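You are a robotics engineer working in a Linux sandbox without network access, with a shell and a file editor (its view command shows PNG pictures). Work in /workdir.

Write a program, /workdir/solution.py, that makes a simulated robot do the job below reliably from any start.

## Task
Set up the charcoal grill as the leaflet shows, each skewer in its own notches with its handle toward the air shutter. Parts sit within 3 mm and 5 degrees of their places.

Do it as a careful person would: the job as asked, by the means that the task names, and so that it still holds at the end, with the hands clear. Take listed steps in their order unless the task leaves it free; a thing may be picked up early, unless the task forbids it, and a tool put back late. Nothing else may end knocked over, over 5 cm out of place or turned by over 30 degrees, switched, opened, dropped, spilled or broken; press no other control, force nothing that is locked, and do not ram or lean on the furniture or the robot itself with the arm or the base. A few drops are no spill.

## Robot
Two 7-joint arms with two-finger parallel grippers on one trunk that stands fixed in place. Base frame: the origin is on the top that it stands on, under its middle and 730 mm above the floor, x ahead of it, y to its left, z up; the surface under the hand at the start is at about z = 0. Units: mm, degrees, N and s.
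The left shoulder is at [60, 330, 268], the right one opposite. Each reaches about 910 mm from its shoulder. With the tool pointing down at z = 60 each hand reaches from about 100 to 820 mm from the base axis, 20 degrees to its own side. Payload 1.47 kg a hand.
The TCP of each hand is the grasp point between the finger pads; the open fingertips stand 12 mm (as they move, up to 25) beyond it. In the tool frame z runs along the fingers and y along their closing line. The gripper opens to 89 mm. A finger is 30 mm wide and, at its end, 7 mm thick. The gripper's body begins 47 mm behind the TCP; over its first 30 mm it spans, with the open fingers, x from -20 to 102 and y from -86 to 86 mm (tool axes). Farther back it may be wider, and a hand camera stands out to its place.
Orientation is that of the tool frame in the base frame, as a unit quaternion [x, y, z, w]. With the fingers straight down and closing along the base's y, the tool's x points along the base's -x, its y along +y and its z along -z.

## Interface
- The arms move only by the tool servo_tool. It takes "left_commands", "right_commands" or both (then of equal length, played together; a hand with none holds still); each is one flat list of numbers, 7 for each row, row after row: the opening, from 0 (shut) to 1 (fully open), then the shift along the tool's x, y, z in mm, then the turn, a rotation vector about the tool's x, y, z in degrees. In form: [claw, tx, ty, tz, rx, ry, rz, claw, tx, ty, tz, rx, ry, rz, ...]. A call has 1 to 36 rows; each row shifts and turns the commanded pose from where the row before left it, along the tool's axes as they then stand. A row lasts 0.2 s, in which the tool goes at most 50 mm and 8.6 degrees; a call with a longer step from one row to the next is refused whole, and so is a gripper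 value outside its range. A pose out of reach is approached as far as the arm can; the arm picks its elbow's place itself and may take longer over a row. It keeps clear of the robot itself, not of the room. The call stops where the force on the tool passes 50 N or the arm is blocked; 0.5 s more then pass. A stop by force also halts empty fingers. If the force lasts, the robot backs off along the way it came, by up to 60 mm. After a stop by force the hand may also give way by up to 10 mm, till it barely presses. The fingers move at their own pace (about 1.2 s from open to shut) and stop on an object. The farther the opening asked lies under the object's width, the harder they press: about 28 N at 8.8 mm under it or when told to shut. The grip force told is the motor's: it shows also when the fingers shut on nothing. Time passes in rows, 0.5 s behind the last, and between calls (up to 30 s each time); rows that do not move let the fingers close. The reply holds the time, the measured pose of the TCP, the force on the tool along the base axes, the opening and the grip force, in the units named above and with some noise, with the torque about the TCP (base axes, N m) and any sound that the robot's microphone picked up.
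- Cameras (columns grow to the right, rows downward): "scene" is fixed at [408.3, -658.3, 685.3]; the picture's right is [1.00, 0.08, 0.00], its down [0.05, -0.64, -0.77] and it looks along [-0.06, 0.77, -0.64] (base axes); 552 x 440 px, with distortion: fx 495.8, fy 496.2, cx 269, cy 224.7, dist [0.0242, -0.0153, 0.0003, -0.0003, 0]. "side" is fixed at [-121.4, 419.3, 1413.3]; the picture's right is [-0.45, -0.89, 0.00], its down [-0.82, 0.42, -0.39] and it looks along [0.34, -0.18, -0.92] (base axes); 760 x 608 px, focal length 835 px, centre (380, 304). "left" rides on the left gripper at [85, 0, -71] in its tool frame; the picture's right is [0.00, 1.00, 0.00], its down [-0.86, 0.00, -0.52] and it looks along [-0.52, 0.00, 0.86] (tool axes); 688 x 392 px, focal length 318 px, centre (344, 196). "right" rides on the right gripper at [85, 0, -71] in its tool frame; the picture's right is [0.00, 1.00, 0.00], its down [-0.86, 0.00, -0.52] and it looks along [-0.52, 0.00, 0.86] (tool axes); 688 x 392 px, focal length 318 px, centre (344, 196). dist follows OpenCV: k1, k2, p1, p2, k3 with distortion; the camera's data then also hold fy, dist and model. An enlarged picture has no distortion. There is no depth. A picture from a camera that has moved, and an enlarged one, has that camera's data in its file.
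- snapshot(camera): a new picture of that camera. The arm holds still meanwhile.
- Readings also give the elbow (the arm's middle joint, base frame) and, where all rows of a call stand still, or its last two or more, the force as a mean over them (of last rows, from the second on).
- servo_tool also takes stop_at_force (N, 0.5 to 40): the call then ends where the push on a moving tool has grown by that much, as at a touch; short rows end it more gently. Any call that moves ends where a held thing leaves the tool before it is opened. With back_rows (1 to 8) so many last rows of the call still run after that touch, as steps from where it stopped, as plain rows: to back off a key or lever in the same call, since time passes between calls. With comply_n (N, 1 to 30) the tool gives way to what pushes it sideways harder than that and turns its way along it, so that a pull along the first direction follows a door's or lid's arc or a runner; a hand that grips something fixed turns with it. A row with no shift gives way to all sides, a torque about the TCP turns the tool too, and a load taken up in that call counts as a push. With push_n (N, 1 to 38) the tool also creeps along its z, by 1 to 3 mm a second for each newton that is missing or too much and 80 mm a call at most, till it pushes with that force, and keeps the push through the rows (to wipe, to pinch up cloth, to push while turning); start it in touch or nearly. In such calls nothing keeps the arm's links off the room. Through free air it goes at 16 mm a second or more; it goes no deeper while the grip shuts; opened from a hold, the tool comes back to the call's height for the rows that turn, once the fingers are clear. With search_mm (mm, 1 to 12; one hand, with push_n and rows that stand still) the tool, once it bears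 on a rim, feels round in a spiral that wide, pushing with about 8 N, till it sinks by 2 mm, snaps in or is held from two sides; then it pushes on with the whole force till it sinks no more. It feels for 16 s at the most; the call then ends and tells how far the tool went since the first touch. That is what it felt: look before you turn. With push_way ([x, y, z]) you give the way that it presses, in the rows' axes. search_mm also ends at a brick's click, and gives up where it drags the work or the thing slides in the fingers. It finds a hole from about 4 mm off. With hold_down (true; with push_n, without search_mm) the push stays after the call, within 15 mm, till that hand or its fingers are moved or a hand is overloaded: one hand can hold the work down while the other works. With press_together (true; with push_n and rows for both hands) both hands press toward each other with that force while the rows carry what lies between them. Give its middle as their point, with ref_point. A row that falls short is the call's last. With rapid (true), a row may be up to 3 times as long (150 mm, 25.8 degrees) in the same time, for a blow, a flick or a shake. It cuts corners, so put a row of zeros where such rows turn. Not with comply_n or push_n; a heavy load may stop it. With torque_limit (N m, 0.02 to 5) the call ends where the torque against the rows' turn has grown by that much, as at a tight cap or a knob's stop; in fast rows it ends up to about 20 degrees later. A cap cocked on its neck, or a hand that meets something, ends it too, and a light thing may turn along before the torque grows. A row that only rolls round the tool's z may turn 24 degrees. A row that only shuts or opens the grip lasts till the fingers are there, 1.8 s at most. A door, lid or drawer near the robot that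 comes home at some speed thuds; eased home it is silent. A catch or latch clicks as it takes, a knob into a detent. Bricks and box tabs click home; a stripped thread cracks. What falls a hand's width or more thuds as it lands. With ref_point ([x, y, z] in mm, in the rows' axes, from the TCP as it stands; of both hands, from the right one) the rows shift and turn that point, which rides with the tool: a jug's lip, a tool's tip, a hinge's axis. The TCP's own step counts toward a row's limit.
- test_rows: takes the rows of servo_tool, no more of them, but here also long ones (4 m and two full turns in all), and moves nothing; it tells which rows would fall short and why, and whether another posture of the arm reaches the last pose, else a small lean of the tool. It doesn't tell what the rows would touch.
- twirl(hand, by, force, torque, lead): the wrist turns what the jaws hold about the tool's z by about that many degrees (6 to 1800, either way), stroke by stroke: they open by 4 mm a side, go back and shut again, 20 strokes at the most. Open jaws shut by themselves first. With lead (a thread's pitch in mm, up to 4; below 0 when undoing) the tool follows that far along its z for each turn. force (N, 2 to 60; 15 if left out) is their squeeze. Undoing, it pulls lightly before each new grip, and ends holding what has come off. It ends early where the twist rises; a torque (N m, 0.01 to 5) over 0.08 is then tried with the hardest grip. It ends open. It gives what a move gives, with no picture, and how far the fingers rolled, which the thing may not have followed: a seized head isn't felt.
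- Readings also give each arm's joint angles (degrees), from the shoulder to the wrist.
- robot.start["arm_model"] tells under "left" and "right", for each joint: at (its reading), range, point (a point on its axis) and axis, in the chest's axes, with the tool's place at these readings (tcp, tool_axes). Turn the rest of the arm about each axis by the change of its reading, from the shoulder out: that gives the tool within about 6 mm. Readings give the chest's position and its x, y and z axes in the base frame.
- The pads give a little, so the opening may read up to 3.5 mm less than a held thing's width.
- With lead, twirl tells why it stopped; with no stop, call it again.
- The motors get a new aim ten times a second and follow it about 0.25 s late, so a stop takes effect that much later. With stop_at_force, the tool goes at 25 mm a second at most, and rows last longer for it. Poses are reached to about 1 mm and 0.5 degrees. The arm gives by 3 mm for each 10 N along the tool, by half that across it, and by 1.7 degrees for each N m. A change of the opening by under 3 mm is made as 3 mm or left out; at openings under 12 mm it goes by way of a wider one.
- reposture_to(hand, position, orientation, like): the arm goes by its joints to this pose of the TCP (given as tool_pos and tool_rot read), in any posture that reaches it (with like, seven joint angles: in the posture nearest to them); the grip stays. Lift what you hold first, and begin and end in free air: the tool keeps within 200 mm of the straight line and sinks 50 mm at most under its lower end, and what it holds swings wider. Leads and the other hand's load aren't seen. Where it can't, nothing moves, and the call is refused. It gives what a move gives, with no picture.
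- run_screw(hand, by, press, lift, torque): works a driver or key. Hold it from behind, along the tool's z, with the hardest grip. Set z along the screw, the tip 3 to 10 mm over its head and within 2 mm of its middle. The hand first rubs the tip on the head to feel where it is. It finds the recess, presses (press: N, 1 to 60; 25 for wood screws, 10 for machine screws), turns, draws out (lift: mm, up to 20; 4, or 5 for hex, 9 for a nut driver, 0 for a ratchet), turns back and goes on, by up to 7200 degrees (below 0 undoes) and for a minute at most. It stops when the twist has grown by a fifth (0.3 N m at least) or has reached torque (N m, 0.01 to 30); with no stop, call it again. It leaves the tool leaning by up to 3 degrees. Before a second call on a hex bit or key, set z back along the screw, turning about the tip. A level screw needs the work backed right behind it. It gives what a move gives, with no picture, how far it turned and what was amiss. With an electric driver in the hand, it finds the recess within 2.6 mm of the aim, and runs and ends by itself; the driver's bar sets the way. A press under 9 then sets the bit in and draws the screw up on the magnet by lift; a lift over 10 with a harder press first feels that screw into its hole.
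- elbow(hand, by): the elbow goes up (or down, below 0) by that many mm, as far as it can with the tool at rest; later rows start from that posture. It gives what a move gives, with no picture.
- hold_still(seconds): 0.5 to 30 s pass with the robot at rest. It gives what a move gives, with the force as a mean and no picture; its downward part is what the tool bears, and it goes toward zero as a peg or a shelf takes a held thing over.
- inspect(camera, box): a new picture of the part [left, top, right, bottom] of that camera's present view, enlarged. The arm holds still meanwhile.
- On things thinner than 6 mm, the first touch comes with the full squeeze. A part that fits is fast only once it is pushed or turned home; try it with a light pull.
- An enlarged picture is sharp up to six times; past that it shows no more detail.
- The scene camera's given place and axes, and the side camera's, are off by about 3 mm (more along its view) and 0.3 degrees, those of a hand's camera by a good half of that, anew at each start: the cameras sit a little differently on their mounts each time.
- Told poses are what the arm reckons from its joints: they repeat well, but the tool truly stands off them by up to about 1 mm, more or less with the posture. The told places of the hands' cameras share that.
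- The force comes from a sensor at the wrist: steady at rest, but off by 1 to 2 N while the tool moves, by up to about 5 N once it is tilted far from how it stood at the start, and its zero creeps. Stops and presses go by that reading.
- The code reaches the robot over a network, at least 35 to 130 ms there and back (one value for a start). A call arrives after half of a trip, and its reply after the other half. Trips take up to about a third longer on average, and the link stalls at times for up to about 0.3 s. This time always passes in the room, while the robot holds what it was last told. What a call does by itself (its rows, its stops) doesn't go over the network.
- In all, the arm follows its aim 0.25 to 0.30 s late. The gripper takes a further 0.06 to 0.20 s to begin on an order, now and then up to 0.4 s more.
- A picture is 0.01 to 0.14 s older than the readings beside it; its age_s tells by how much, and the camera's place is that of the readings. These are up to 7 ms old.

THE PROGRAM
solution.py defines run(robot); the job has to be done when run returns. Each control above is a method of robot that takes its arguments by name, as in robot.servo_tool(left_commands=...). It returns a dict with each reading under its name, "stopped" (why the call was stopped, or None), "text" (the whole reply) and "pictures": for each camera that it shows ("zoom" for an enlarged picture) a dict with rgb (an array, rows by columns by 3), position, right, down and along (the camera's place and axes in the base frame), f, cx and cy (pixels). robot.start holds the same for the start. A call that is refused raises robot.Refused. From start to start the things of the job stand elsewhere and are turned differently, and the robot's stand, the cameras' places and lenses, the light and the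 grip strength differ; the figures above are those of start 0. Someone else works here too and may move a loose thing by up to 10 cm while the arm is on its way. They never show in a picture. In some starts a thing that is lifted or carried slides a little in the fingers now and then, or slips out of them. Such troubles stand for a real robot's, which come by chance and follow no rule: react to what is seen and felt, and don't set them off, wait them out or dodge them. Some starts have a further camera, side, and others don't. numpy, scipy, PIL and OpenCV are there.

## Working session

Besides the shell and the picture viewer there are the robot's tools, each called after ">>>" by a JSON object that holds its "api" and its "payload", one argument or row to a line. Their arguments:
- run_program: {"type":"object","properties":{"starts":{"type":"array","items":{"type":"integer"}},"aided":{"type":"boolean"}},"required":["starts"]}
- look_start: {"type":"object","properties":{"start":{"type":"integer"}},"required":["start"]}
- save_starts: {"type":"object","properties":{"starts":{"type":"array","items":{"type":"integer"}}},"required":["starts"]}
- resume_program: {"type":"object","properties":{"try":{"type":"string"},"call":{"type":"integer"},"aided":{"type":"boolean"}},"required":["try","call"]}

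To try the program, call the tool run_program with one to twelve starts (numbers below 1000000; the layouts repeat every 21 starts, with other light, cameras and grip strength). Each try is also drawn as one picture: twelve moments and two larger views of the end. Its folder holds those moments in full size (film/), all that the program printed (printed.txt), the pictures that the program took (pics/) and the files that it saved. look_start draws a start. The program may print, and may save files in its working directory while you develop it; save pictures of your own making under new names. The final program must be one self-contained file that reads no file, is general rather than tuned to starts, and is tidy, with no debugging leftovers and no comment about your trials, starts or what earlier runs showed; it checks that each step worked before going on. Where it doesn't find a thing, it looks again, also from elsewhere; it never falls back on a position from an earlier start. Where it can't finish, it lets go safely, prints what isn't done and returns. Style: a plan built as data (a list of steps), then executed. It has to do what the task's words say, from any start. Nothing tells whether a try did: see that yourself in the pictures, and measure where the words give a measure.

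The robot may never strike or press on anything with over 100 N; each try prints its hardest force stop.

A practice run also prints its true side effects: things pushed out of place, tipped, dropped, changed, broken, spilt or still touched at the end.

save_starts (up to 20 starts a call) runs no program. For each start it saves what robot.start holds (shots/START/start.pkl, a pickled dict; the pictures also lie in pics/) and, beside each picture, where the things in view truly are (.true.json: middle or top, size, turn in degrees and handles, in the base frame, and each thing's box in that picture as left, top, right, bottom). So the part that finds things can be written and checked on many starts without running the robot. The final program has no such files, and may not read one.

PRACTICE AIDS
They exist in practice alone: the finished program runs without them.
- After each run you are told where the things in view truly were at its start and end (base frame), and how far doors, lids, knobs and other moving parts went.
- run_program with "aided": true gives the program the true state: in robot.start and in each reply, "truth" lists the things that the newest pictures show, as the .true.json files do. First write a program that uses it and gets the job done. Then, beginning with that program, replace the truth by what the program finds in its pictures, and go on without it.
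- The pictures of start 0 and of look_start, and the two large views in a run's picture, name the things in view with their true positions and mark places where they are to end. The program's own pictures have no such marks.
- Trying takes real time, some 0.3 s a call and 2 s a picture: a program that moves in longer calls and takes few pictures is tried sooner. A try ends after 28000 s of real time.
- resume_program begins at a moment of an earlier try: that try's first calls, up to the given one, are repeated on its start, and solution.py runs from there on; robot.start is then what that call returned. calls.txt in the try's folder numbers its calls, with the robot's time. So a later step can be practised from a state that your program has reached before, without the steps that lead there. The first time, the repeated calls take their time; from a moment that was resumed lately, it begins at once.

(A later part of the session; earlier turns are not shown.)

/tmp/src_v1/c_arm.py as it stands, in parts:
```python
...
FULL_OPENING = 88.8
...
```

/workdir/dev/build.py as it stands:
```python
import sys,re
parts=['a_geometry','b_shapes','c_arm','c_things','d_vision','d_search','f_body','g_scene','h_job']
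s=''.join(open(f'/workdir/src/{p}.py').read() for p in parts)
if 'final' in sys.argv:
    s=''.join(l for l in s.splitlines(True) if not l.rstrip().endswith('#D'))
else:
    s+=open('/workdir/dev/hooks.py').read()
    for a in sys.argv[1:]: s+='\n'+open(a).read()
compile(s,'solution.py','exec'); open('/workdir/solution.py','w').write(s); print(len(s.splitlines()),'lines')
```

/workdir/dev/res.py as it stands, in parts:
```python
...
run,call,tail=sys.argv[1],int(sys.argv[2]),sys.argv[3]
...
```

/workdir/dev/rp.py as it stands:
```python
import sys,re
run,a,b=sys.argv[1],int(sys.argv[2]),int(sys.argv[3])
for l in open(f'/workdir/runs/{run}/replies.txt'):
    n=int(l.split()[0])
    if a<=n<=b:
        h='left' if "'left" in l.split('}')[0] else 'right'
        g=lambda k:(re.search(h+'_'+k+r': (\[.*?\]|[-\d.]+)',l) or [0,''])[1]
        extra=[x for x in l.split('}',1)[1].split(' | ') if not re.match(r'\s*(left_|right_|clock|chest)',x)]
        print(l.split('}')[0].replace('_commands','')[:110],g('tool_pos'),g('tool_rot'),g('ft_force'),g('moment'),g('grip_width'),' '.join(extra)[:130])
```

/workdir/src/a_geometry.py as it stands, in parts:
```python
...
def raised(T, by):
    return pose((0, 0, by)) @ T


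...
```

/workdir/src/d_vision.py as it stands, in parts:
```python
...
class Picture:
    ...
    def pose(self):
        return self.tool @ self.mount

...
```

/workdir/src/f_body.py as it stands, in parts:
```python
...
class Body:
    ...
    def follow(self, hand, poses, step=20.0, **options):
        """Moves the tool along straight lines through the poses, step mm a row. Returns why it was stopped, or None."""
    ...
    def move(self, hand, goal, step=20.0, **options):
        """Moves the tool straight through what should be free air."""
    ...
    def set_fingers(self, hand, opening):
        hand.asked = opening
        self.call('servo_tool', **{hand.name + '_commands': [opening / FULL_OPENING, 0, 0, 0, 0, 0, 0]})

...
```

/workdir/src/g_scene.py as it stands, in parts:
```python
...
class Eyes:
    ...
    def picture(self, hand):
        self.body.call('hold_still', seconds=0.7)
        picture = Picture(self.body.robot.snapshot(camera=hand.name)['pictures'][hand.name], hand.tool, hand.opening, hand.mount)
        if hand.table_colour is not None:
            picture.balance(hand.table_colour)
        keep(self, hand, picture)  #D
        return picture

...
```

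```bash
cd /workdir; cat > /tmp/t.py <<'E'
def go(job,hand):
    b=job.body
    def rd(r): return f"{r.get('right_grip_width')}/{r.get('right_grip_force')}"
    def st(o,h='right',n=1): return b.robot.servo_tool(**{h+'_commands':[o/FULL_OPENING,0,0,0,0,0,0]*n})
    T=hand.tool; b.set_fingers(hand,23); b.call('hold_still',seconds=1); print(hand.opening,hand.squeeze)
    print(b.follow(hand,[raised(T,20),pose((70,100,20))@T,pose((70,100,-8))@T],6),hand.opening,hand.squeeze)
    out=[]; asked=18.5
    for k in range(40):
        t0=st(36)['clock']; r=st(asked); s=b.robot.hold_still(seconds=1); out.append(f"{r['clock']-t0:.1f}:{rd(r)},{rd(s)}")
        if s['right_grip_force']<2.5:
            asked-=3; out.append(f'<<{asked}>>')
            if asked<12: break
    print(*out)
    st(36)
E
python3 dev/res.py 016_start12 533 /tmp/t.py
```

```text
1560 lines
call 528
```

>>> {"api": "resume_program", "payload": {
  "try": "016_start12",
  "call": 533
}}

```text
start 12: the program ran to its end; ended at 984 s after 53 calls; force stops 0; side effects: grill meatball broken; picture: runs/024_start12/film.png
truly, at the start (base frame, mm): clay table grill middle [253.0, 187.0, 62.0], turned 178.0 degrees; iron fire grate middle [238.0, 508.0, 16.0], turned 79.0 degrees; air shutter middle [398.0, 24.0, 4.0], turned 85.0 degrees; notched rail middle [453.0, 380.0, 12.0], turned -96.0 degrees; charcoal stick middle [418.0, -277.0, 13.0], turned -116.0 degrees; notched rail middle [399.0, 450.0, 20.0], turned -90.0 degrees; charcoal stick middle [644.0, -204.0, 13.0], turned 147.0 degrees; chicken skewer middle [216.0, -174.0, 21.0], turned -76.0 degrees; pepper skewer middle [229.0, -258.0, 21.0], turned 72.0 degrees; meatball skewer middle [150.0, -92.0, 21.0], turned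 -105.0 degrees; shutter stand middle [406.0, -65.0, 20.0], turned -67.0 degrees; skewer plate middle [230.0, -171.0, 5.0], turned -76.0 degrees; leaflet middle [620.0, 276.0, 133.0], turned -94.0 degrees
truly, at the end (base frame, mm): clay table grill middle [253.0, 187.0, 62.0], turned 178.0 degrees; iron fire grate middle [255.0, 184.0, 82.0], turned -2.0 degrees; notched rail middle [251.0, 124.0, 124.0], turned 178.0 degrees; notched rail middle [255.0, 242.0, 124.0], turned 178.0 degrees; charcoal stick middle [192.0, 186.0, 84.0], turned 178.0 degrees; chicken skewer middle [319.0, 194.0, 129.0], turned 178.0 degrees; pepper skewer middle [253.0, 196.0, 129.0], turned 178.0 degrees; meatball skewer middle [221.0, 9.0, 13.0], turned -105.0 degrees; shutter stand middle [406.0, -65.0, 20.0], turned -67.0 degrees; skewer plate middle [230.0, -171.0, 5.0], turned -76.0 degrees
22.4 1.6
None 22.4 1.9
1.9:19.6/5.5,19.6/5.2 1.2:20.0/4.1,20.0/3.6 1.4:16.0/17.1,18.9/0.0 <<15.5>> 1.4:16.0/2.7,16.0/2.9 1.9:22.8/0.6,15.2/0.5 <<12.5>> 1.2:13.7/2.7,13.7/2.7 1.2:13.7/2.8,13.7/2.6 1.4:13.7/2.8,13.7/2.7 1.4:13.7/3.6,13.7/2.9 1.2:13.7/2.4,13.7/2.6 1.2:13.7/2.8,13.7/3.1 1.2:13.7/3.5,13.7/3.3 1.4:13.7/2.4,13.7/2.6 1.2:13.7/3.2,13.7/2.7 1.2:13.7/2.8,13.7/3.1 1.4:13.3/3.0,13.7/2.4 <<9.5>>
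```

```bash
cd /workdir; cat > /tmp/t.py <<'E'
def go(job,hand):
    b=job.body
    def rd(r): return f"{r.get('right_grip_width')}/{r.get('right_grip_force')}"
    def st(o,h='right',n=1): return b.robot.servo_tool(**{h+'_commands':[o/FULL_OPENING,0,0,0,0,0,0]*n})
    out=[]; asked=23.2
    for k in range(120):
        t0=st(36)['clock']; r=st(asked); s=b.robot.hold_still(seconds=.5); out.append(f"{r['clock']-t0:.1f}:{rd(r)}"+(f",{rd(s)}" if abs(r['right_grip_width']-s['right_grip_width'])>.5 else ''))
        if s['right_grip_force']+r['right_grip_force']<.7:
            asked-=1.5; out.append(f'<<{asked}>>')
            if asked<17: break
    print(*out)
    st(36)
E
python3 dev/res.py 016_start12 533 /tmp/t.py
```

```text
1558 lines
call 528
```

>>> {"api": "resume_program", "payload": {
  "try": "016_start12",
  "call": 533
}}

```text
start 12: the program ran to its end; ended at 1326 s after 362 calls; force stops 0; side effects: grill meatball broken; picture: runs/025_start12/film.png
truly, at the start (base frame, mm): clay table grill middle [253.0, 187.0, 62.0], turned 178.0 degrees; iron fire grate middle [238.0, 508.0, 16.0], turned 79.0 degrees; air shutter middle [398.0, 24.0, 4.0], turned 85.0 degrees; notched rail middle [453.0, 380.0, 12.0], turned -96.0 degrees; charcoal stick middle [418.0, -277.0, 13.0], turned -116.0 degrees; notched rail middle [399.0, 450.0, 20.0], turned -90.0 degrees; charcoal stick middle [644.0, -204.0, 13.0], turned 147.0 degrees; chicken skewer middle [216.0, -174.0, 21.0], turned -76.0 degrees; pepper skewer middle [229.0, -258.0, 21.0], turned 72.0 degrees; meatball skewer middle [150.0, -92.0, 21.0], turned -105.0 degrees; shutter stand middle [406.0, -65.0, 20.0], turned -67.0 degrees; skewer plate middle [230.0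, -171.0, 5.0], turned -76.0 degrees; leaflet middle [620.0, 276.0, 133.0], turned -94.0 degrees
truly, at the end (base frame, mm): clay table grill middle [253.0, 187.0, 62.0], turned 178.0 degrees; iron fire grate middle [255.0, 184.0, 82.0], turned -2.0 degrees; notched rail middle [251.0, 124.0, 124.0], turned 178.0 degrees; charcoal stick middle [315.0, 181.0, 84.0], turned 178.0 degrees; notched rail middle [255.0, 242.0, 124.0], turned 178.0 degrees; charcoal stick middle [192.0, 186.0, 84.0], turned 178.0 degrees; chicken skewer middle [319.0, 194.0, 129.0], turned 178.0 degrees; pepper skewer middle [253.0, 196.0, 129.0], turned 178.0 degrees; meatball skewer middle [152.0, -92.0, 22.0], turned -105.0 degrees; skewer plate middle [230.0, -171.0, 5.0], turned -76.0 degrees; shutter stand middle [406.0, -65.0, 20.0], turned -67.0 degrees
1.2:23.7/0.8 1.2:20.8/13.3,22.8/0.0 1.2:23.1/0.1 <<21.7>> 1.8:24.4/1.0,22.0/0.5 1.2:22.0/1.1 1.2:22.0/0.3 1.3:22.0/0.1 <<20.2>> 1.2:20.4/0.9 2.0:20.4/0.1 <<18.7>> 1.2:19.2/0.5 1.2:19.2/0.8 1.2:18.9/0.9 1.2:19.2/1.0 1.2:19.2/0.8 1.2:18.9/0.1 1.2:19.2/0.2 1.2:19.2/0.6 1.2:18.9/1.2 1.2:19.2/0.9 1.2:19.2/1.2 1.3:18.9/1.0 1.2:19.2/1.0 1.2:19.2/0.7 1.5:18.9/0.7 1.2:19.2/0.7 1.2:19.2/0.2 1.2:18.9/1.2 1.2:19.2/0.7 1.2:19.2/0.7 1.2:18.9/1.1 1.4:19.2/0.6 1.2:19.2/1.5 1.2:18.9/0.7 1.2:19.2/1.2 1.2:19.2/0.8 1.2:18.9/1.1 1.2:19.2/0.5 1.2:19.2/1.3 1.3:18.9/0.8 1.2:19.2/0.9 1.2:19.2/0.6 1.2:18.9/0.8 1.2:19.2/0.9 1.2:19.2/0.7 1.2:18.9/0.6 1.2:19.2/0.9 1.2:19.2/0.8 1.2:18.9/1.0 1.2:19.2/1.0 1.2:19.2/0.5 1.2:18.9/1.2 1.2:19.2/1.2 1.2:19.2/0.9 1.2:18.9/1.6 1.3:19.2/0.8 1.2:19.2/1.1 1.2:18.9/1.1 1.2:19.2/0.8 1.0:19.2/0.8 1.2:18.9/1.0 1.2:19.2/0.9 1.2:19.2/0.9 1.2:18.9/0.9 1.2:19.2/1.0 1.2:19.2/1.1 1.2:18.9/1.2 1.2:19.2/0.5 1.2:19.2/1.2 1.2:18.9/1.3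 1.2:19.2/0.6 1.2:19.2/0.6 1.1:18.9/0.7 1.2:19.2/1.0 1.2:19.2/1.0 1.2:18.9/1.0 1.2:19.2/0.8 1.2:19.2/1.1 1.2:18.9/1.7 1.2:19.2/0.7 1.2:19.2/0.2 1.2:18.9/1.3 1.2:19.2/1.3 1.2:19.2/0.8 1.2:18.9/0.7 1.2:19.2/0.8 1.2:19.2/0.6 1.2:18.9/0.4 1.2:19.2/0.3 1.3:19.2/0.9 1.2:18.9/1.0 1.2:19.2/0.8 1.2:19.2/0.3 1.2:18.9/1.1 1.2:19.2/0.6 1.2:19.2/1.0 1.2:18.9/1.2 1.3:19.2/0.7 1.2:19.2/0.8 1.2:18.9/1.5 1.2:19.2/1.2 1.2:19.2/0.8 1.2:18.9/0.3 1.2:19.2/0.3 1.2:19.2/1.0 1.2:18.9/1.3 1.3:19.2/0.6 1.5:19.2/0.0 1.2:18.9/1.0 1.2:19.2/0.7 1.2:19.2/1.1 1.3:18.9/1.0 1.2:19.2/0.7 1.2:19.2/0.4 1.2:18.9/0.7 1.2:19.2/0.8 1.2:19.2/0.7 1.2:18.9/0.9 1.2:19.2/1.0 1.2:19.2/0.3 1.2:18.9/1.4
```

```bash
cd /workdir; cat > /tmp/t.py <<'E'
def go(job,hand):
    b=job.body; T=hand.tool; hand.asked=36
    def rd(): return f"{hand.opening}/{hand.squeeze}/{hand.force[2]}"
    for asked in (23.5,23.5,23,23,22.5,22.5,22,22,22,22):
        b.move(hand,raised(T,22),8); b.set_fingers(hand,asked); out=[rd()]
        for z in (11,9,7,5,3,0):
            s=b.follow(hand,[raised(T,z)],2 if z<11 else 4); out.append(rd()+('!' if s else ''))
        b.call('hold_still',seconds=1); out.append(rd())
        s=b.follow(hand,[raised(T,15)],4); out+=['up',rd(),s]; b.follow(hand,[raised(T,0.5)],4)
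        b.set_fingers(hand,36); print(asked,*out)
    b.move(hand,raised(T,40),8); job.eyes.picture(hand)
E
python3 dev/res.py 016_start12 533 /tmp/t.py
```

```text
1557 lines
call 528
```

>>> {"api": "resume_program", "payload": {
  "try": "016_start12",
  "call": 533
}}

```text
start 12: the program ran to its end; ended at 1050 s after 124 calls; force stops 0; side effects: grill meatball broken; picture: runs/026_start12/film.png
truly, at the start (base frame, mm): clay table grill middle [253.0, 187.0, 62.0], turned 178.0 degrees; iron fire grate middle [238.0, 508.0, 16.0], turned 79.0 degrees; air shutter middle [398.0, 24.0, 4.0], turned 85.0 degrees; notched rail middle [453.0, 380.0, 12.0], turned -96.0 degrees; charcoal stick middle [418.0, -277.0, 13.0], turned -116.0 degrees; notched rail middle [399.0, 450.0, 20.0], turned -90.0 degrees; charcoal stick middle [644.0, -204.0, 13.0], turned 147.0 degrees; chicken skewer middle [216.0, -174.0, 21.0], turned -76.0 degrees; pepper skewer middle [229.0, -258.0, 21.0], turned 72.0 degrees; meatball skewer middle [150.0, -92.0, 21.0], turned -105.0 degrees; shutter stand middle [406.0, -65.0, 20.0], turned -67.0 degrees; skewer plate middle [230.0, -171.0, 5.0], turned -76.0 degrees; leaflet middle [620.0, 276.0, 133.0], turned -94.0 degrees
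truly, at the end (base frame, mm): clay table grill middle [253.0, 187.0, 62.0], turned 178.0 degrees; iron fire grate middle [255.0, 184.0, 82.0], turned -2.0 degrees; notched rail middle [251.0, 124.0, 124.0], turned 178.0 degrees; charcoal stick middle [315.0, 181.0, 84.0], turned 178.0 degrees; notched rail middle [255.0, 242.0, 124.0], turned 178.0 degrees; charcoal stick middle [192.0, 186.0, 84.0], turned 178.0 degrees; chicken skewer middle [319.0, 194.0, 129.0], turned 178.0 degrees; pepper skewer middle [253.0, 196.0, 129.0], turned 178.0 degrees; meatball skewer middle [148.0, -92.0, 21.0], turned 75.0 degrees; skewer plate middle [230.0, -171.0, 5.0], turned -76.0 degrees; shutter stand middle [406.0, -65.0, 20.0], turned -67.0 degrees
23.5 23.1/0.0/-0.8 23.1/0.0/0.0 23.1/0.7/1.7 23.7/1.5/2.3 24.1/1.4/4.8 24.8/3.1/8.6 23.7/1.0/0.9 23.7/0.8/-0.8 up 23.7/1.0/-1.3 None
23.5 23.1/0.0/-1.0 23.7/0.2/0.7 23.7/0.3/1.5 24.1/1.4/2.4 24.1/1.4/3.5 23.7/0.3/-0.2 23.7/0.6/-0.7 23.7/0.8/-0.4 up 24.1/0.7/-0.7 None
23 22.8/0.1/-0.9 22.8/0.0/-0.5 22.8/0.1/0.9 23.1/1.2/2.6 23.7/2.3/5.4 24.8/5.4/10.4 22.4/0.7/-0.8! 22.4/0.5/-0.3 up 22.4/0.7/-0.8 stopped in row 1 (right hand): the held thing left the tool; the commanded pose is now the measured one
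23 23.1/0.1/-0.6 23.1/0.1/-0.2 23.7/0.2/-0.1 23.7/0.4/1.3 24.1/1.1/3.0 22.4/0.1/-0.3 22.8/0.1/-0.3 22.8/0.1/-0.5 up 22.8/0.1/-0.4 None
22.5 22.8/0.1/-0.4 22.8/0.0/-0.1 22.8/0.1/-0.2 22.8/0.0/-0.1 22.8/0.2/-0.2 22.8/0.0/-0.5 22.8/0.1/-0.6 22.8/0.1/-0.4 up 22.8/0.0/-0.8 None
22.5 22.8/0.0/-0.3 22.8/0.0/-0.5 22.8/0.1/-0.1 22.8/0.0/-0.2 22.8/0.1/0.1 22.8/0.0/-0.6 22.8/0.0/-0.2 22.8/0.0/-0.3 up 22.8/0.1/-0.2 None
22 21.6/0.1/-0.7 21.6/0.0/-0.5 21.6/0.1/-0.2 21.6/0.0/-0.4 21.6/0.1/-0.4 21.6/0.1/-0.2 21.6/0.3/-0.4 21.6/0.1/-0.4 up 21.6/0.1/-0.6 None
22 21.6/0.0/-0.8 21.6/0.1/-0.4 21.6/0.0/-0.5 21.6/0.1/-0.3 21.6/0.1/-0.2 21.6/0.1/-0.5 21.6/0.1/-0.2 21.6/0.1/-0.4 up 21.6/0.0/-0.4 None
22 21.6/0.0/-0.5 21.6/0.0/0.0 21.6/0.1/-0.1 21.6/0.2/-0.4 21.6/0.1/-0.6 21.6/0.0/-0.4 21.6/0.0/-0.6 21.6/0.1/-0.5 up 21.6/0.0/-0.3 None
22 21.6/0.0/-0.4 21.6/0.1/-0.6 21.6/0.0/-0.4 21.6/0.0/-0.5 21.6/0.1/-0.3 21.6/0.1/-0.3 21.6/0.1/-0.2 21.6/0.2/-0.4 up 21.6/0.0/-0.9 None
```

```bash
cd /workdir; cat > /tmp/t.py <<'E'
def go(job,hand):
    b=job.body; rng=np.random.default_rng(1)
    def rd(r): return f"{r.get('right_grip_width')}/{r.get('right_grip_force')}"
    def st(o,h='right',n=1): return b.robot.servo_tool(**{h+'_commands':[o/FULL_OPENING,0,0,0,0,0,0]*n})
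    out=[]; asked=22.6; low=0
    for k in range(90):
        st(rng.uniform(34,38)); a=st(asked+rng.uniform(4,5)); x=asked+rng.uniform(-.3,.3); r=st(x); s=b.robot.hold_still(seconds=.5)
        d=r['clock']-a['clock']
        out.append((f"[{d:.1f}]" if d>1.25 else '')+f"{a['right_grip_width']}>{x:.1f}:{rd(r)}"+(f",{rd(s)}" if abs(r['right_grip_width']-s['right_grip_width'])>.5 else ''))
        low=low+1 if s['right_grip_force']+r['right_grip_force']<.9 else 0
        if low>1:
            asked-=1.5; out.append(f'<<{asked}>>'); low=0
            if asked<17: break
    print(*out)
    st(36)
E
python3 dev/res.py 016_start12 533 /tmp/t.py
```

```text
1561 lines
call 528
```

>>> {"api": "resume_program", "payload": {
  "try": "016_start12",
  "call": 533
}}

```text
start 12: the program ran to its end; ended at 1316 s after 362 calls; force stops 0; side effects: grill meatball broken; picture: runs/027_start12/film.png
truly, at the start (base frame, mm): clay table grill middle [253.0, 187.0, 62.0], turned 178.0 degrees; iron fire grate middle [238.0, 508.0, 16.0], turned 79.0 degrees; air shutter middle [398.0, 24.0, 4.0], turned 85.0 degrees; notched rail middle [453.0, 380.0, 12.0], turned -96.0 degrees; charcoal stick middle [418.0, -277.0, 13.0], turned -116.0 degrees; notched rail middle [399.0, 450.0, 20.0], turned -90.0 degrees; charcoal stick middle [644.0, -204.0, 13.0], turned 147.0 degrees; chicken skewer middle [216.0, -174.0, 21.0], turned -76.0 degrees; pepper skewer middle [229.0, -258.0, 21.0], turned 72.0 degrees; meatball skewer middle [150.0, -92.0, 21.0], turned -105.0 degrees; shutter stand middle [406.0, -65.0, 20.0], turned -67.0 degrees; skewer plate middle [230.0, -171.0, 5.0], turned -76.0 degrees; leaflet middle [620.0, 276.0, 133.0], turned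 -94.0 degrees
truly, at the end (base frame, mm): clay table grill middle [253.0, 187.0, 62.0], turned 178.0 degrees; iron fire grate middle [255.0, 184.0, 82.0], turned -2.0 degrees; notched rail middle [251.0, 124.0, 124.0], turned 178.0 degrees; charcoal stick middle [315.0, 181.0, 84.0], turned 178.0 degrees; notched rail middle [255.0, 242.0, 124.0], turned 178.0 degrees; charcoal stick middle [192.0, 186.0, 84.0], turned 178.0 degrees; chicken skewer middle [319.0, 194.0, 129.0], turned 178.0 degrees; pepper skewer middle [253.0, 196.0, 129.0], turned 178.0 degrees; meatball skewer middle [151.0, -92.0, 22.0], turned -105.0 degrees; skewer plate middle [230.0, -171.0, 5.0], turned -76.0 degrees; shutter stand middle [406.0, -65.0, 20.0], turned -67.0 degrees
27.2>22.4:22.8/1.6 26.8>22.6:22.4/2.2 27.2>22.6:22.8/1.7 27.6>22.6:22.4/2.1 27.2>22.5:22.8/1.4 26.8>22.5:22.0/1.9 26.8>22.8:22.4/1.5 27.2>22.9:21.2/11.5,22.8/0.1 26.8>22.6:23.1/0.2 27.2>22.9:23.1/0.0 <<21.1>> [1.3]25.2>21.2:21.6/1.2 25.6>21.4:19.6/12.6,21.2/0.0 25.2>21.1:21.2/0.1 25.2>21.3:21.2/0.1 <<19.6>> [1.4]23.1>19.8:19.6/0.6 23.7>19.8:20.0/1.0 24.1>19.7:20.0/0.0 24.1>19.8:20.0/0.0 <<18.1>> [1.3]22.0>18.3:18.5/1.4 23.7>18.1:17.9/2.9 [1.5]21.6>18.2:19.2/3.6,18.5/1.3 23.1>18.0:17.6/8.0,18.5/1.4 23.1>18.3:18.9/0.6 22.4>18.1:18.9/0.0 22.8>18.2:18.5/1.0 23.1>18.4:18.9/0.7 22.4>18.2:18.9/0.7 22.8>17.9:18.5/1.8 [1.3]22.0>18.3:18.9/0.7 [1.8]22.4>18.0:17.9/0.9 [1.3]22.0>18.0:18.5/0.6 22.4>18.1:18.9/1.1 22.8>18.0:17.9/0.7,18.5/0.7 23.1>18.1:18.5/0.6 22.4>18.3:18.9/0.3 22.8>17.9:18.5/1.4,17.9/0.9 22.0>18.0:18.5/0.9 22.4>18.3:18.9/1.4 [1.3]22.0>18.0:18.5/1.2 23.1>18.1:18.5/1.1 22.4>18.2:18.9/1.1 22.8>18.0:18.5/1.4 22.0>18.0:18.9/0.6 22.4>18.1:17.9/0.7 22.8>18.3:18.5/0.7 [1.4]22.4>18.4:18.9/1.3 22.8>17.8:17.9/0.7 22.0>17.9:18.5/0.6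 23.1>18.0:18.9/0.8 22.8>17.9:17.9/1.2 22.0>18.0:18.5/0.6 22.4>18.2:18.9/0.6 22.8>17.9:18.5/1.0 [1.3]22.0>18.4:18.9/1.2 22.4>18.1:18.9/1.4 22.8>18.4:18.9/0.5 22.8>18.3:18.5/1.1 22.4>18.0:18.9/0.5 22.8>17.8:17.9/0.4 23.1>18.0:18.5/1.5 22.4>17.9:18.9/0.4 [1.3]21.6>18.0:17.9/0.8,18.5/1.6 [1.3]22.0>18.3:18.5/0.3 22.4>18.2:18.9/0.4 22.8>17.8:18.5/1.3 22.0>18.1:18.5/0.3 22.4>18.1:18.9/0.6 22.8>18.2:18.5/1.0 [1.4]23.1>18.2:18.9/0.6 22.4>18.0:17.9/1.0 22.8>18.1:18.5/0.6 22.4>18.2:18.9/0.7 22.8>18.2:18.9/0.0 [1.3]22.0>18.4:18.5/1.4 22.4>17.9:18.9/1.1 22.4>17.9:17.9/0.9 22.0>17.9:18.5/1.0 [1.4]22.4>18.4:18.9/0.5 22.8>18.2:17.9/0.8,18.5/1.5 23.1>17.8:18.5/0.9 22.4>17.9:17.6/1.2 22.8>18.0:18.5/0.8,17.9/0.9 [1.3]22.0>18.2:18.5/0.7 22.4>17.8:17.9/1.1 22.8>17.9:18.5/1.3 22.4>17.8:18.9/1.0 22.4>18.1:18.9/0.8 22.8>17.8:18.5/1.5 22.4>17.9:18.9/1.1 22.4>18.0:17.9/0.4
```

```bash
cd /workdir; cat > /tmp/t.py <<'E'
def go(job,hand):
    b=job.body; T=hand.tool
    def rd(r): return f"{r.get('right_grip_width')}/{r.get('right_grip_force')}"
    def st(o,h='right',n=1): return b.robot.servo_tool(**{h+'_commands':[o/FULL_OPENING,0,0,0,0,0,0]*n})
    out=[]; asked=23.2
    for k in range(30):
        t0=st(36)['clock']; r=st(asked); s=b.robot.hold_still(seconds=.5); out.append(f"{r['clock']-t0:.1f}:{rd(r)}"+(f",{rd(s)}" if abs(r['right_grip_width']-s['right_grip_width'])>.5 else ''))
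        if r['right_grip_force']>6: break
    print(*out)
    hand.asked=asked; print(b.follow(hand,[raised(T,12)],3),hand.opening,hand.squeeze); job.eyes.picture(hand); b.follow(hand,[T],3)
    b.set_fingers(hand,36); b.move(hand,raised(T,45)); job.eyes.picture(hand)
E
python3 dev/res.py 016_start12 533 /tmp/t.py
```

```text
1557 lines
call 528
```

>>> {"api": "resume_program", "payload": {
  "try": "016_start12",
  "call": 533
}}

```text
start 12: the program ran to its end; ended at 919 s after 15 calls; force stops 0; side effects: none; picture: runs/028_start12/film.png
truly, at the start (base frame, mm): clay table grill middle [253.0, 187.0, 62.0], turned 178.0 degrees; iron fire grate middle [238.0, 508.0, 16.0], turned 79.0 degrees; air shutter middle [398.0, 24.0, 4.0], turned 85.0 degrees; notched rail middle [453.0, 380.0, 12.0], turned -96.0 degrees; charcoal stick middle [418.0, -277.0, 13.0], turned -116.0 degrees; notched rail middle [399.0, 450.0, 20.0], turned -90.0 degrees; charcoal stick middle [644.0, -204.0, 13.0], turned 147.0 degrees; chicken skewer middle [216.0, -174.0, 21.0], turned -76.0 degrees; pepper skewer middle [229.0, -258.0, 21.0], turned 72.0 degrees; meatball skewer middle [150.0, -92.0, 21.0], turned -105.0 degrees; shutter stand middle [406.0, -65.0, 20.0], turned -67.0 degrees; skewer plate middle [230.0, -171.0, 5.0], turned -76.0 degrees; leaflet middle [620.0, 276.0, 133.0], turned -94.0 degrees
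truly, at the end (base frame, mm): clay table grill middle [253.0, 187.0, 62.0], turned 178.0 degrees; iron fire grate middle [255.0, 184.0, 82.0], turned -2.0 degrees; notched rail middle [251.0, 124.0, 124.0], turned 178.0 degrees; charcoal stick middle [315.0, 181.0, 84.0], turned 178.0 degrees; notched rail middle [255.0, 242.0, 124.0], turned 178.0 degrees; charcoal stick middle [192.0, 186.0, 84.0], turned 178.0 degrees; chicken skewer middle [319.0, 194.0, 129.0], turned 178.0 degrees; pepper skewer middle [253.0, 196.0, 129.0], turned 178.0 degrees; meatball skewer middle [151.0, -92.0, 22.0], turned -105.0 degrees; skewer plate middle [230.0, -171.0, 5.0], turned -76.0 degrees; shutter stand middle [406.0, -65.0, 20.0], turned -67.0 degrees
1.2:23.7/0.8 1.2:20.8/13.3,22.8/0.0
stopped in row 1 (right hand): the held thing left the tool; the commanded pose is now the measured one 23.1 0.0
```

```bash
cd /workdir; python3 dev/rp.py 016_start11 120 128 | cut -c1-330;  python3 dev/rp.py 016_start11 204 210 | cut -c1-330; python3 dev/rp.py 016_start11 316 320 | cut -c1-330; tail -8 runs/016_start11/log.txt;  python3 dev/rp.py 016_start11 341 350 | cut -c1-330; dev/py dev/ov.py 016_start11 119 125 163 169 206 318
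```

```text
120 servo_tool {'right': (12, [0.0, -4.88, 0.06, -8.22, 0.0, -0.0, 0.0]) [602.4, 88.7, 188.1] [0.835, -0.482, -0.231, -0.13] [0.0, 0.0, -1.3] [-0.06, -0.02, 0.0] 64.0 right joints allow a turn about the tool's z of: [100.0, -270.0]
121 reposture_to {'hand': 'left' [-60.4, 777.0, 420.9] [-0.36, 0.933, 0.0, 0.001] [-0.4, -0.2, 0.8] [0.02, -0.06, 0.0] 88.9 
122 reposture_to {'hand': 'right' [350.0, 239.0, 403.9] [0.933, 0.017, 0.359, -0.009] [-0.4, -0.1, -1.2] [0.01, -0.02, 0.0] 64.0 
123 reposture_to {'hand': 'right' [351.3, 238.8, 253.6] [0.933, 0.019, 0.359, -0.008] [-1.1, -0.3, -1.5] [0.01, -0.14, 0.0] 64.0 
124 hold_still {'seconds': 0.7 [350.9, 239.1, 253.8] [0.933, 0.02, 0.36, -0.008] [-0.6, -0.2, -1.2] [0.01, -0.05, 0.01] 64.0 
126 servo_tool {'right': (18, [0.0, -3.52, 0.02, 3.54, -0.0, 0.12, 0.01]), 'stop_at_force': 8 [349.0, 238.5, 224.2] [0.931, 0.019, 0.366, -0.008] [-0.5, -0.1, -1.2] [0.0, -0.03, 0.0] 64.0 right hand out of reach, approached as far as the arm can: row 7 (row 7: the arm would meet the other arm; short by 5.0 mm and 0.0
127 servo_tool {'right': (3, [0.0, 6.55, -0.01, -7.05, 0.0, -0.0, -0.0]) [349.0, 238.5, 252.8] [0.931, 0.019, 0.365, -0.007] [-0.7, -0.1, -1.1] [0.0, -0.05, -0.01] 64.0 right joints allow a turn about the tool's z of: [80.0, -270.0]
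128 reposture_to {'hand': 'left' [-60.2, 777.1, 420.9] [-0.36, 0.933, 0.0, 0.001] [-0.2, -0.2, 0.9] [0.03, -0.04, 0.0] 88.9 
204 servo_tool {'right': (6, [0.0, -2.88, -0.01, -6.92, 0.0, -0.0, 0.0]) [416.1, -272.9, 72.4] [0.981, 0.002, -0.196, 0.0] [0.4, 0.0, -1.5] [-0.01, 0.04, -0.01] 64.0 right joints allow a turn about the tool's z of: [170.0, -180.0]
205 hold_still {'seconds': 0.7 [416.1, -272.9, 72.2] [0.981, 0.002, -0.196, 0.0] [0.3, -0.2, -1.7] [0.01, 0.04, -0.02] 64.0 
207 servo_tool {'right': (11, [0.0, -3.77, -0.01, -9.06, 0.0, -0.0, 0.0]) [415.8, -272.8, 181.3] [0.981, 0.002, -0.196, 0.0] [0.4, 0.0, -1.5] [-0.02, 0.04, 0.0] 64.0 right joints allow a turn about the tool's z of: [160.0, -180.0]
208 reposture_to {'hand': 'left' [-60.2, 777.1, 420.9] [-0.36, 0.933, 0.0, 0.001] [-0.4, -0.3, 0.9] [0.04, -0.06, 0.0] 88.9 
209 reposture_to {'hand': 'right' [464.1, -224.9, 187.5] [0.966, 0.192, -0.173, 0.017] [-0.7, 4.1, -1.1] [-0.4, 0.06, 0.14] 28.3 heard: thud stopped (right hand): the held thing left the tool; the commanded pose is now the measured one

210 servo_tool {'right': (1, [0.45, 0.0, 0.0, 0.0, 0.0, 0.0, 0.0]) [464.6, -233.8, 188.0] [0.968, 0.184, -0.172, 0.016] [0.5, -0.2, 0.0] [0.01, 0.1, -0.01] 40.8 right joints allow a turn about the tool's z of: [180.0, -170.0]
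316 reposture_to {'hand': 'left' [600.3, 92.5, 186.5] [0.858, -0.498, -0.109, -0.063] [0.1, -0.6, -0.7] [0.03, -0.02, 0.0] 63.7 
317 hold_still {'seconds': 0.7 [-59.8, -777.5, 421.0] [-0.346, 0.938, 0.0, -0.001] [0.3, 0.1, -0.1] [-0.03, 0.05, 0.0] 88.4 
319 servo_tool {'left': (29, [0.0, 1.23, -0.01, 4.74, -0.0, -0.01, -0.01]), 'stop_at_force': 8 [600.0, 92.8, 100.5] [0.86, -0.494, -0.114, -0.067] [-0.1, -0.5, 1.0] [0.04, -0.02, 0.0] 24.4 left joints allow a turn about the tool's z of: [160.0, -230.0] heard: thud stopped in row 18 (left hand): the held thing left the
320 servo_tool {'left': (1, [0.41, 0.0, 0.0, 0.0, 0.0, 0.0, 0.0]) [599.9, 92.8, 100.4] [0.86, -0.494, -0.114, -0.067] [0.3, -0.4, 1.1] [0.02, 0.02, 0.01] 36.9 left joints allow a turn about the tool's z of: [160.0, -230.0]
[333 619s] from above [-0.39 -0.01  0.28  0.09 -0.03  0.02]
[337 628s] before grasp [ 0.39 -0.03 -0.14 -0.03  0.01 -0.07] 0.27
[341 633s] at grasp [-0.51 -0.43  0.22 -0.1   0.1  -0.03]
[343 637s] width 64.0 20.7 [ 0.7 -0.4  1. ]
[346 640s] in hand [-0.05  0.   -0.05 -0.01  0.1   0.01] 0.25 [-0.38  0.    0.37 -0.    0.93  0.  ] 0.28 [ 0.4 -0.4 -0.5]
[347 642s] STOPPED servo_tool stopped in row 6 (left hand): the held thing left the tool; the commanded pose is now the measured one
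[347 642s] TROUBLE the air shutter slipped out of the fingers
[350 646s] cpu 97.85
341 servo_tool {'left': (10, [0.84, 1.51, -0.03, 3.68, 0.02, -0.0, 0.01]), 'stop_at_force': 5 [561.9, 107.3, 28.5] [0.765, -0.613, -0.153, -0.123] [0.4, -0.3, 1.0] [-0.01, 0.05, 0.03] 74.9 left joints allow a turn about the tool's z of: [150.0, -250.0]
342 servo_tool {'left': (1, [0.0, 0.0, 0.0, 0.0, 0.0, 0.0, 0.0]) [562.0, 107.2, 28.8] [0.765, -0.614, -0.153, -0.124] [0.1, -0.4, 1.6] [0.01, 0.02, 0.02] 64.0 left joints allow a turn about the tool's z of: [150.0, -250.0]
343 hold_still {'seconds': 0.8 [-59.8, -777.5, 421.0] [-0.346, 0.938, 0.0, -0.001] [0.5, 0.0, -0.1] [-0.03, 0.08, 0.0] 88.4 
344 servo_tool {'left': (6, [0.0, -2.89, -0.01, -6.92, -0.0, -0.0, -0.0]) [561.6, 106.7, 74.4] [0.764, -0.614, -0.155, -0.127] [0.4, -0.3, -0.8] [-0.03, 0.06, 0.02] 64.0 left joints allow a turn about the tool's z of: [150.0, -250.0]
345 hold_still {'seconds': 0.7 [-59.8, -777.5, 421.0] [-0.346, 0.938, 0.0, -0.001] [0.3, 0.1, -0.1] [-0.05, 0.05, 0.0] 88.4 
347 servo_tool {'left': (12, [0.0, -3.71, -0.04, -8.7, 0.0, -0.0, -0.0]) [561.8, 107.2, 127.8] [0.764, -0.614, -0.155, -0.127] [0.5, -0.7, 0.7] [0.05, 0.07, 0.03] 44.7 left joints allow a turn about the tool's z of: [150.0, -260.0] stopped in row 6 (left hand): the held thing left the tool; the co
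348 servo_tool {'left': (1, [0.64, 0.0, 0.0, 0.0, 0.0, 0.0, 0.0]) [561.7, 107.2, 128.2] [0.764, -0.614, -0.155, -0.127] [0.2, -0.4, 1.0] [0.01, 0.03, 0.02] 56.7 left joints allow a turn about the tool's z of: [150.0, -260.0]
349 servo_tool {'left': (6, [0.64, -3.72, -0.04, -8.71, 0.0, -0.0, -0.0]) [561.0, 107.0, 184.8] [0.764, -0.614, -0.155, -0.127] [0.3, -0.8, 0.8] [0.07, 0.04, 0.02] 56.7 left joints allow a turn about the tool's z of: [140.0, -260.0]
350 servo_tool {'left': (1, [1.0, 0.0, 0.0, 0.0, 0.0, 0.0, 0.0]) [561.1, 106.9, 184.9] [0.764, -0.614, -0.155, -0.127] [0.7, -0.8, 0.8] [0.06, 0.1, 0.05] 88.9 left joints allow a turn about the tool's z of: [140.0, -260.0]
```

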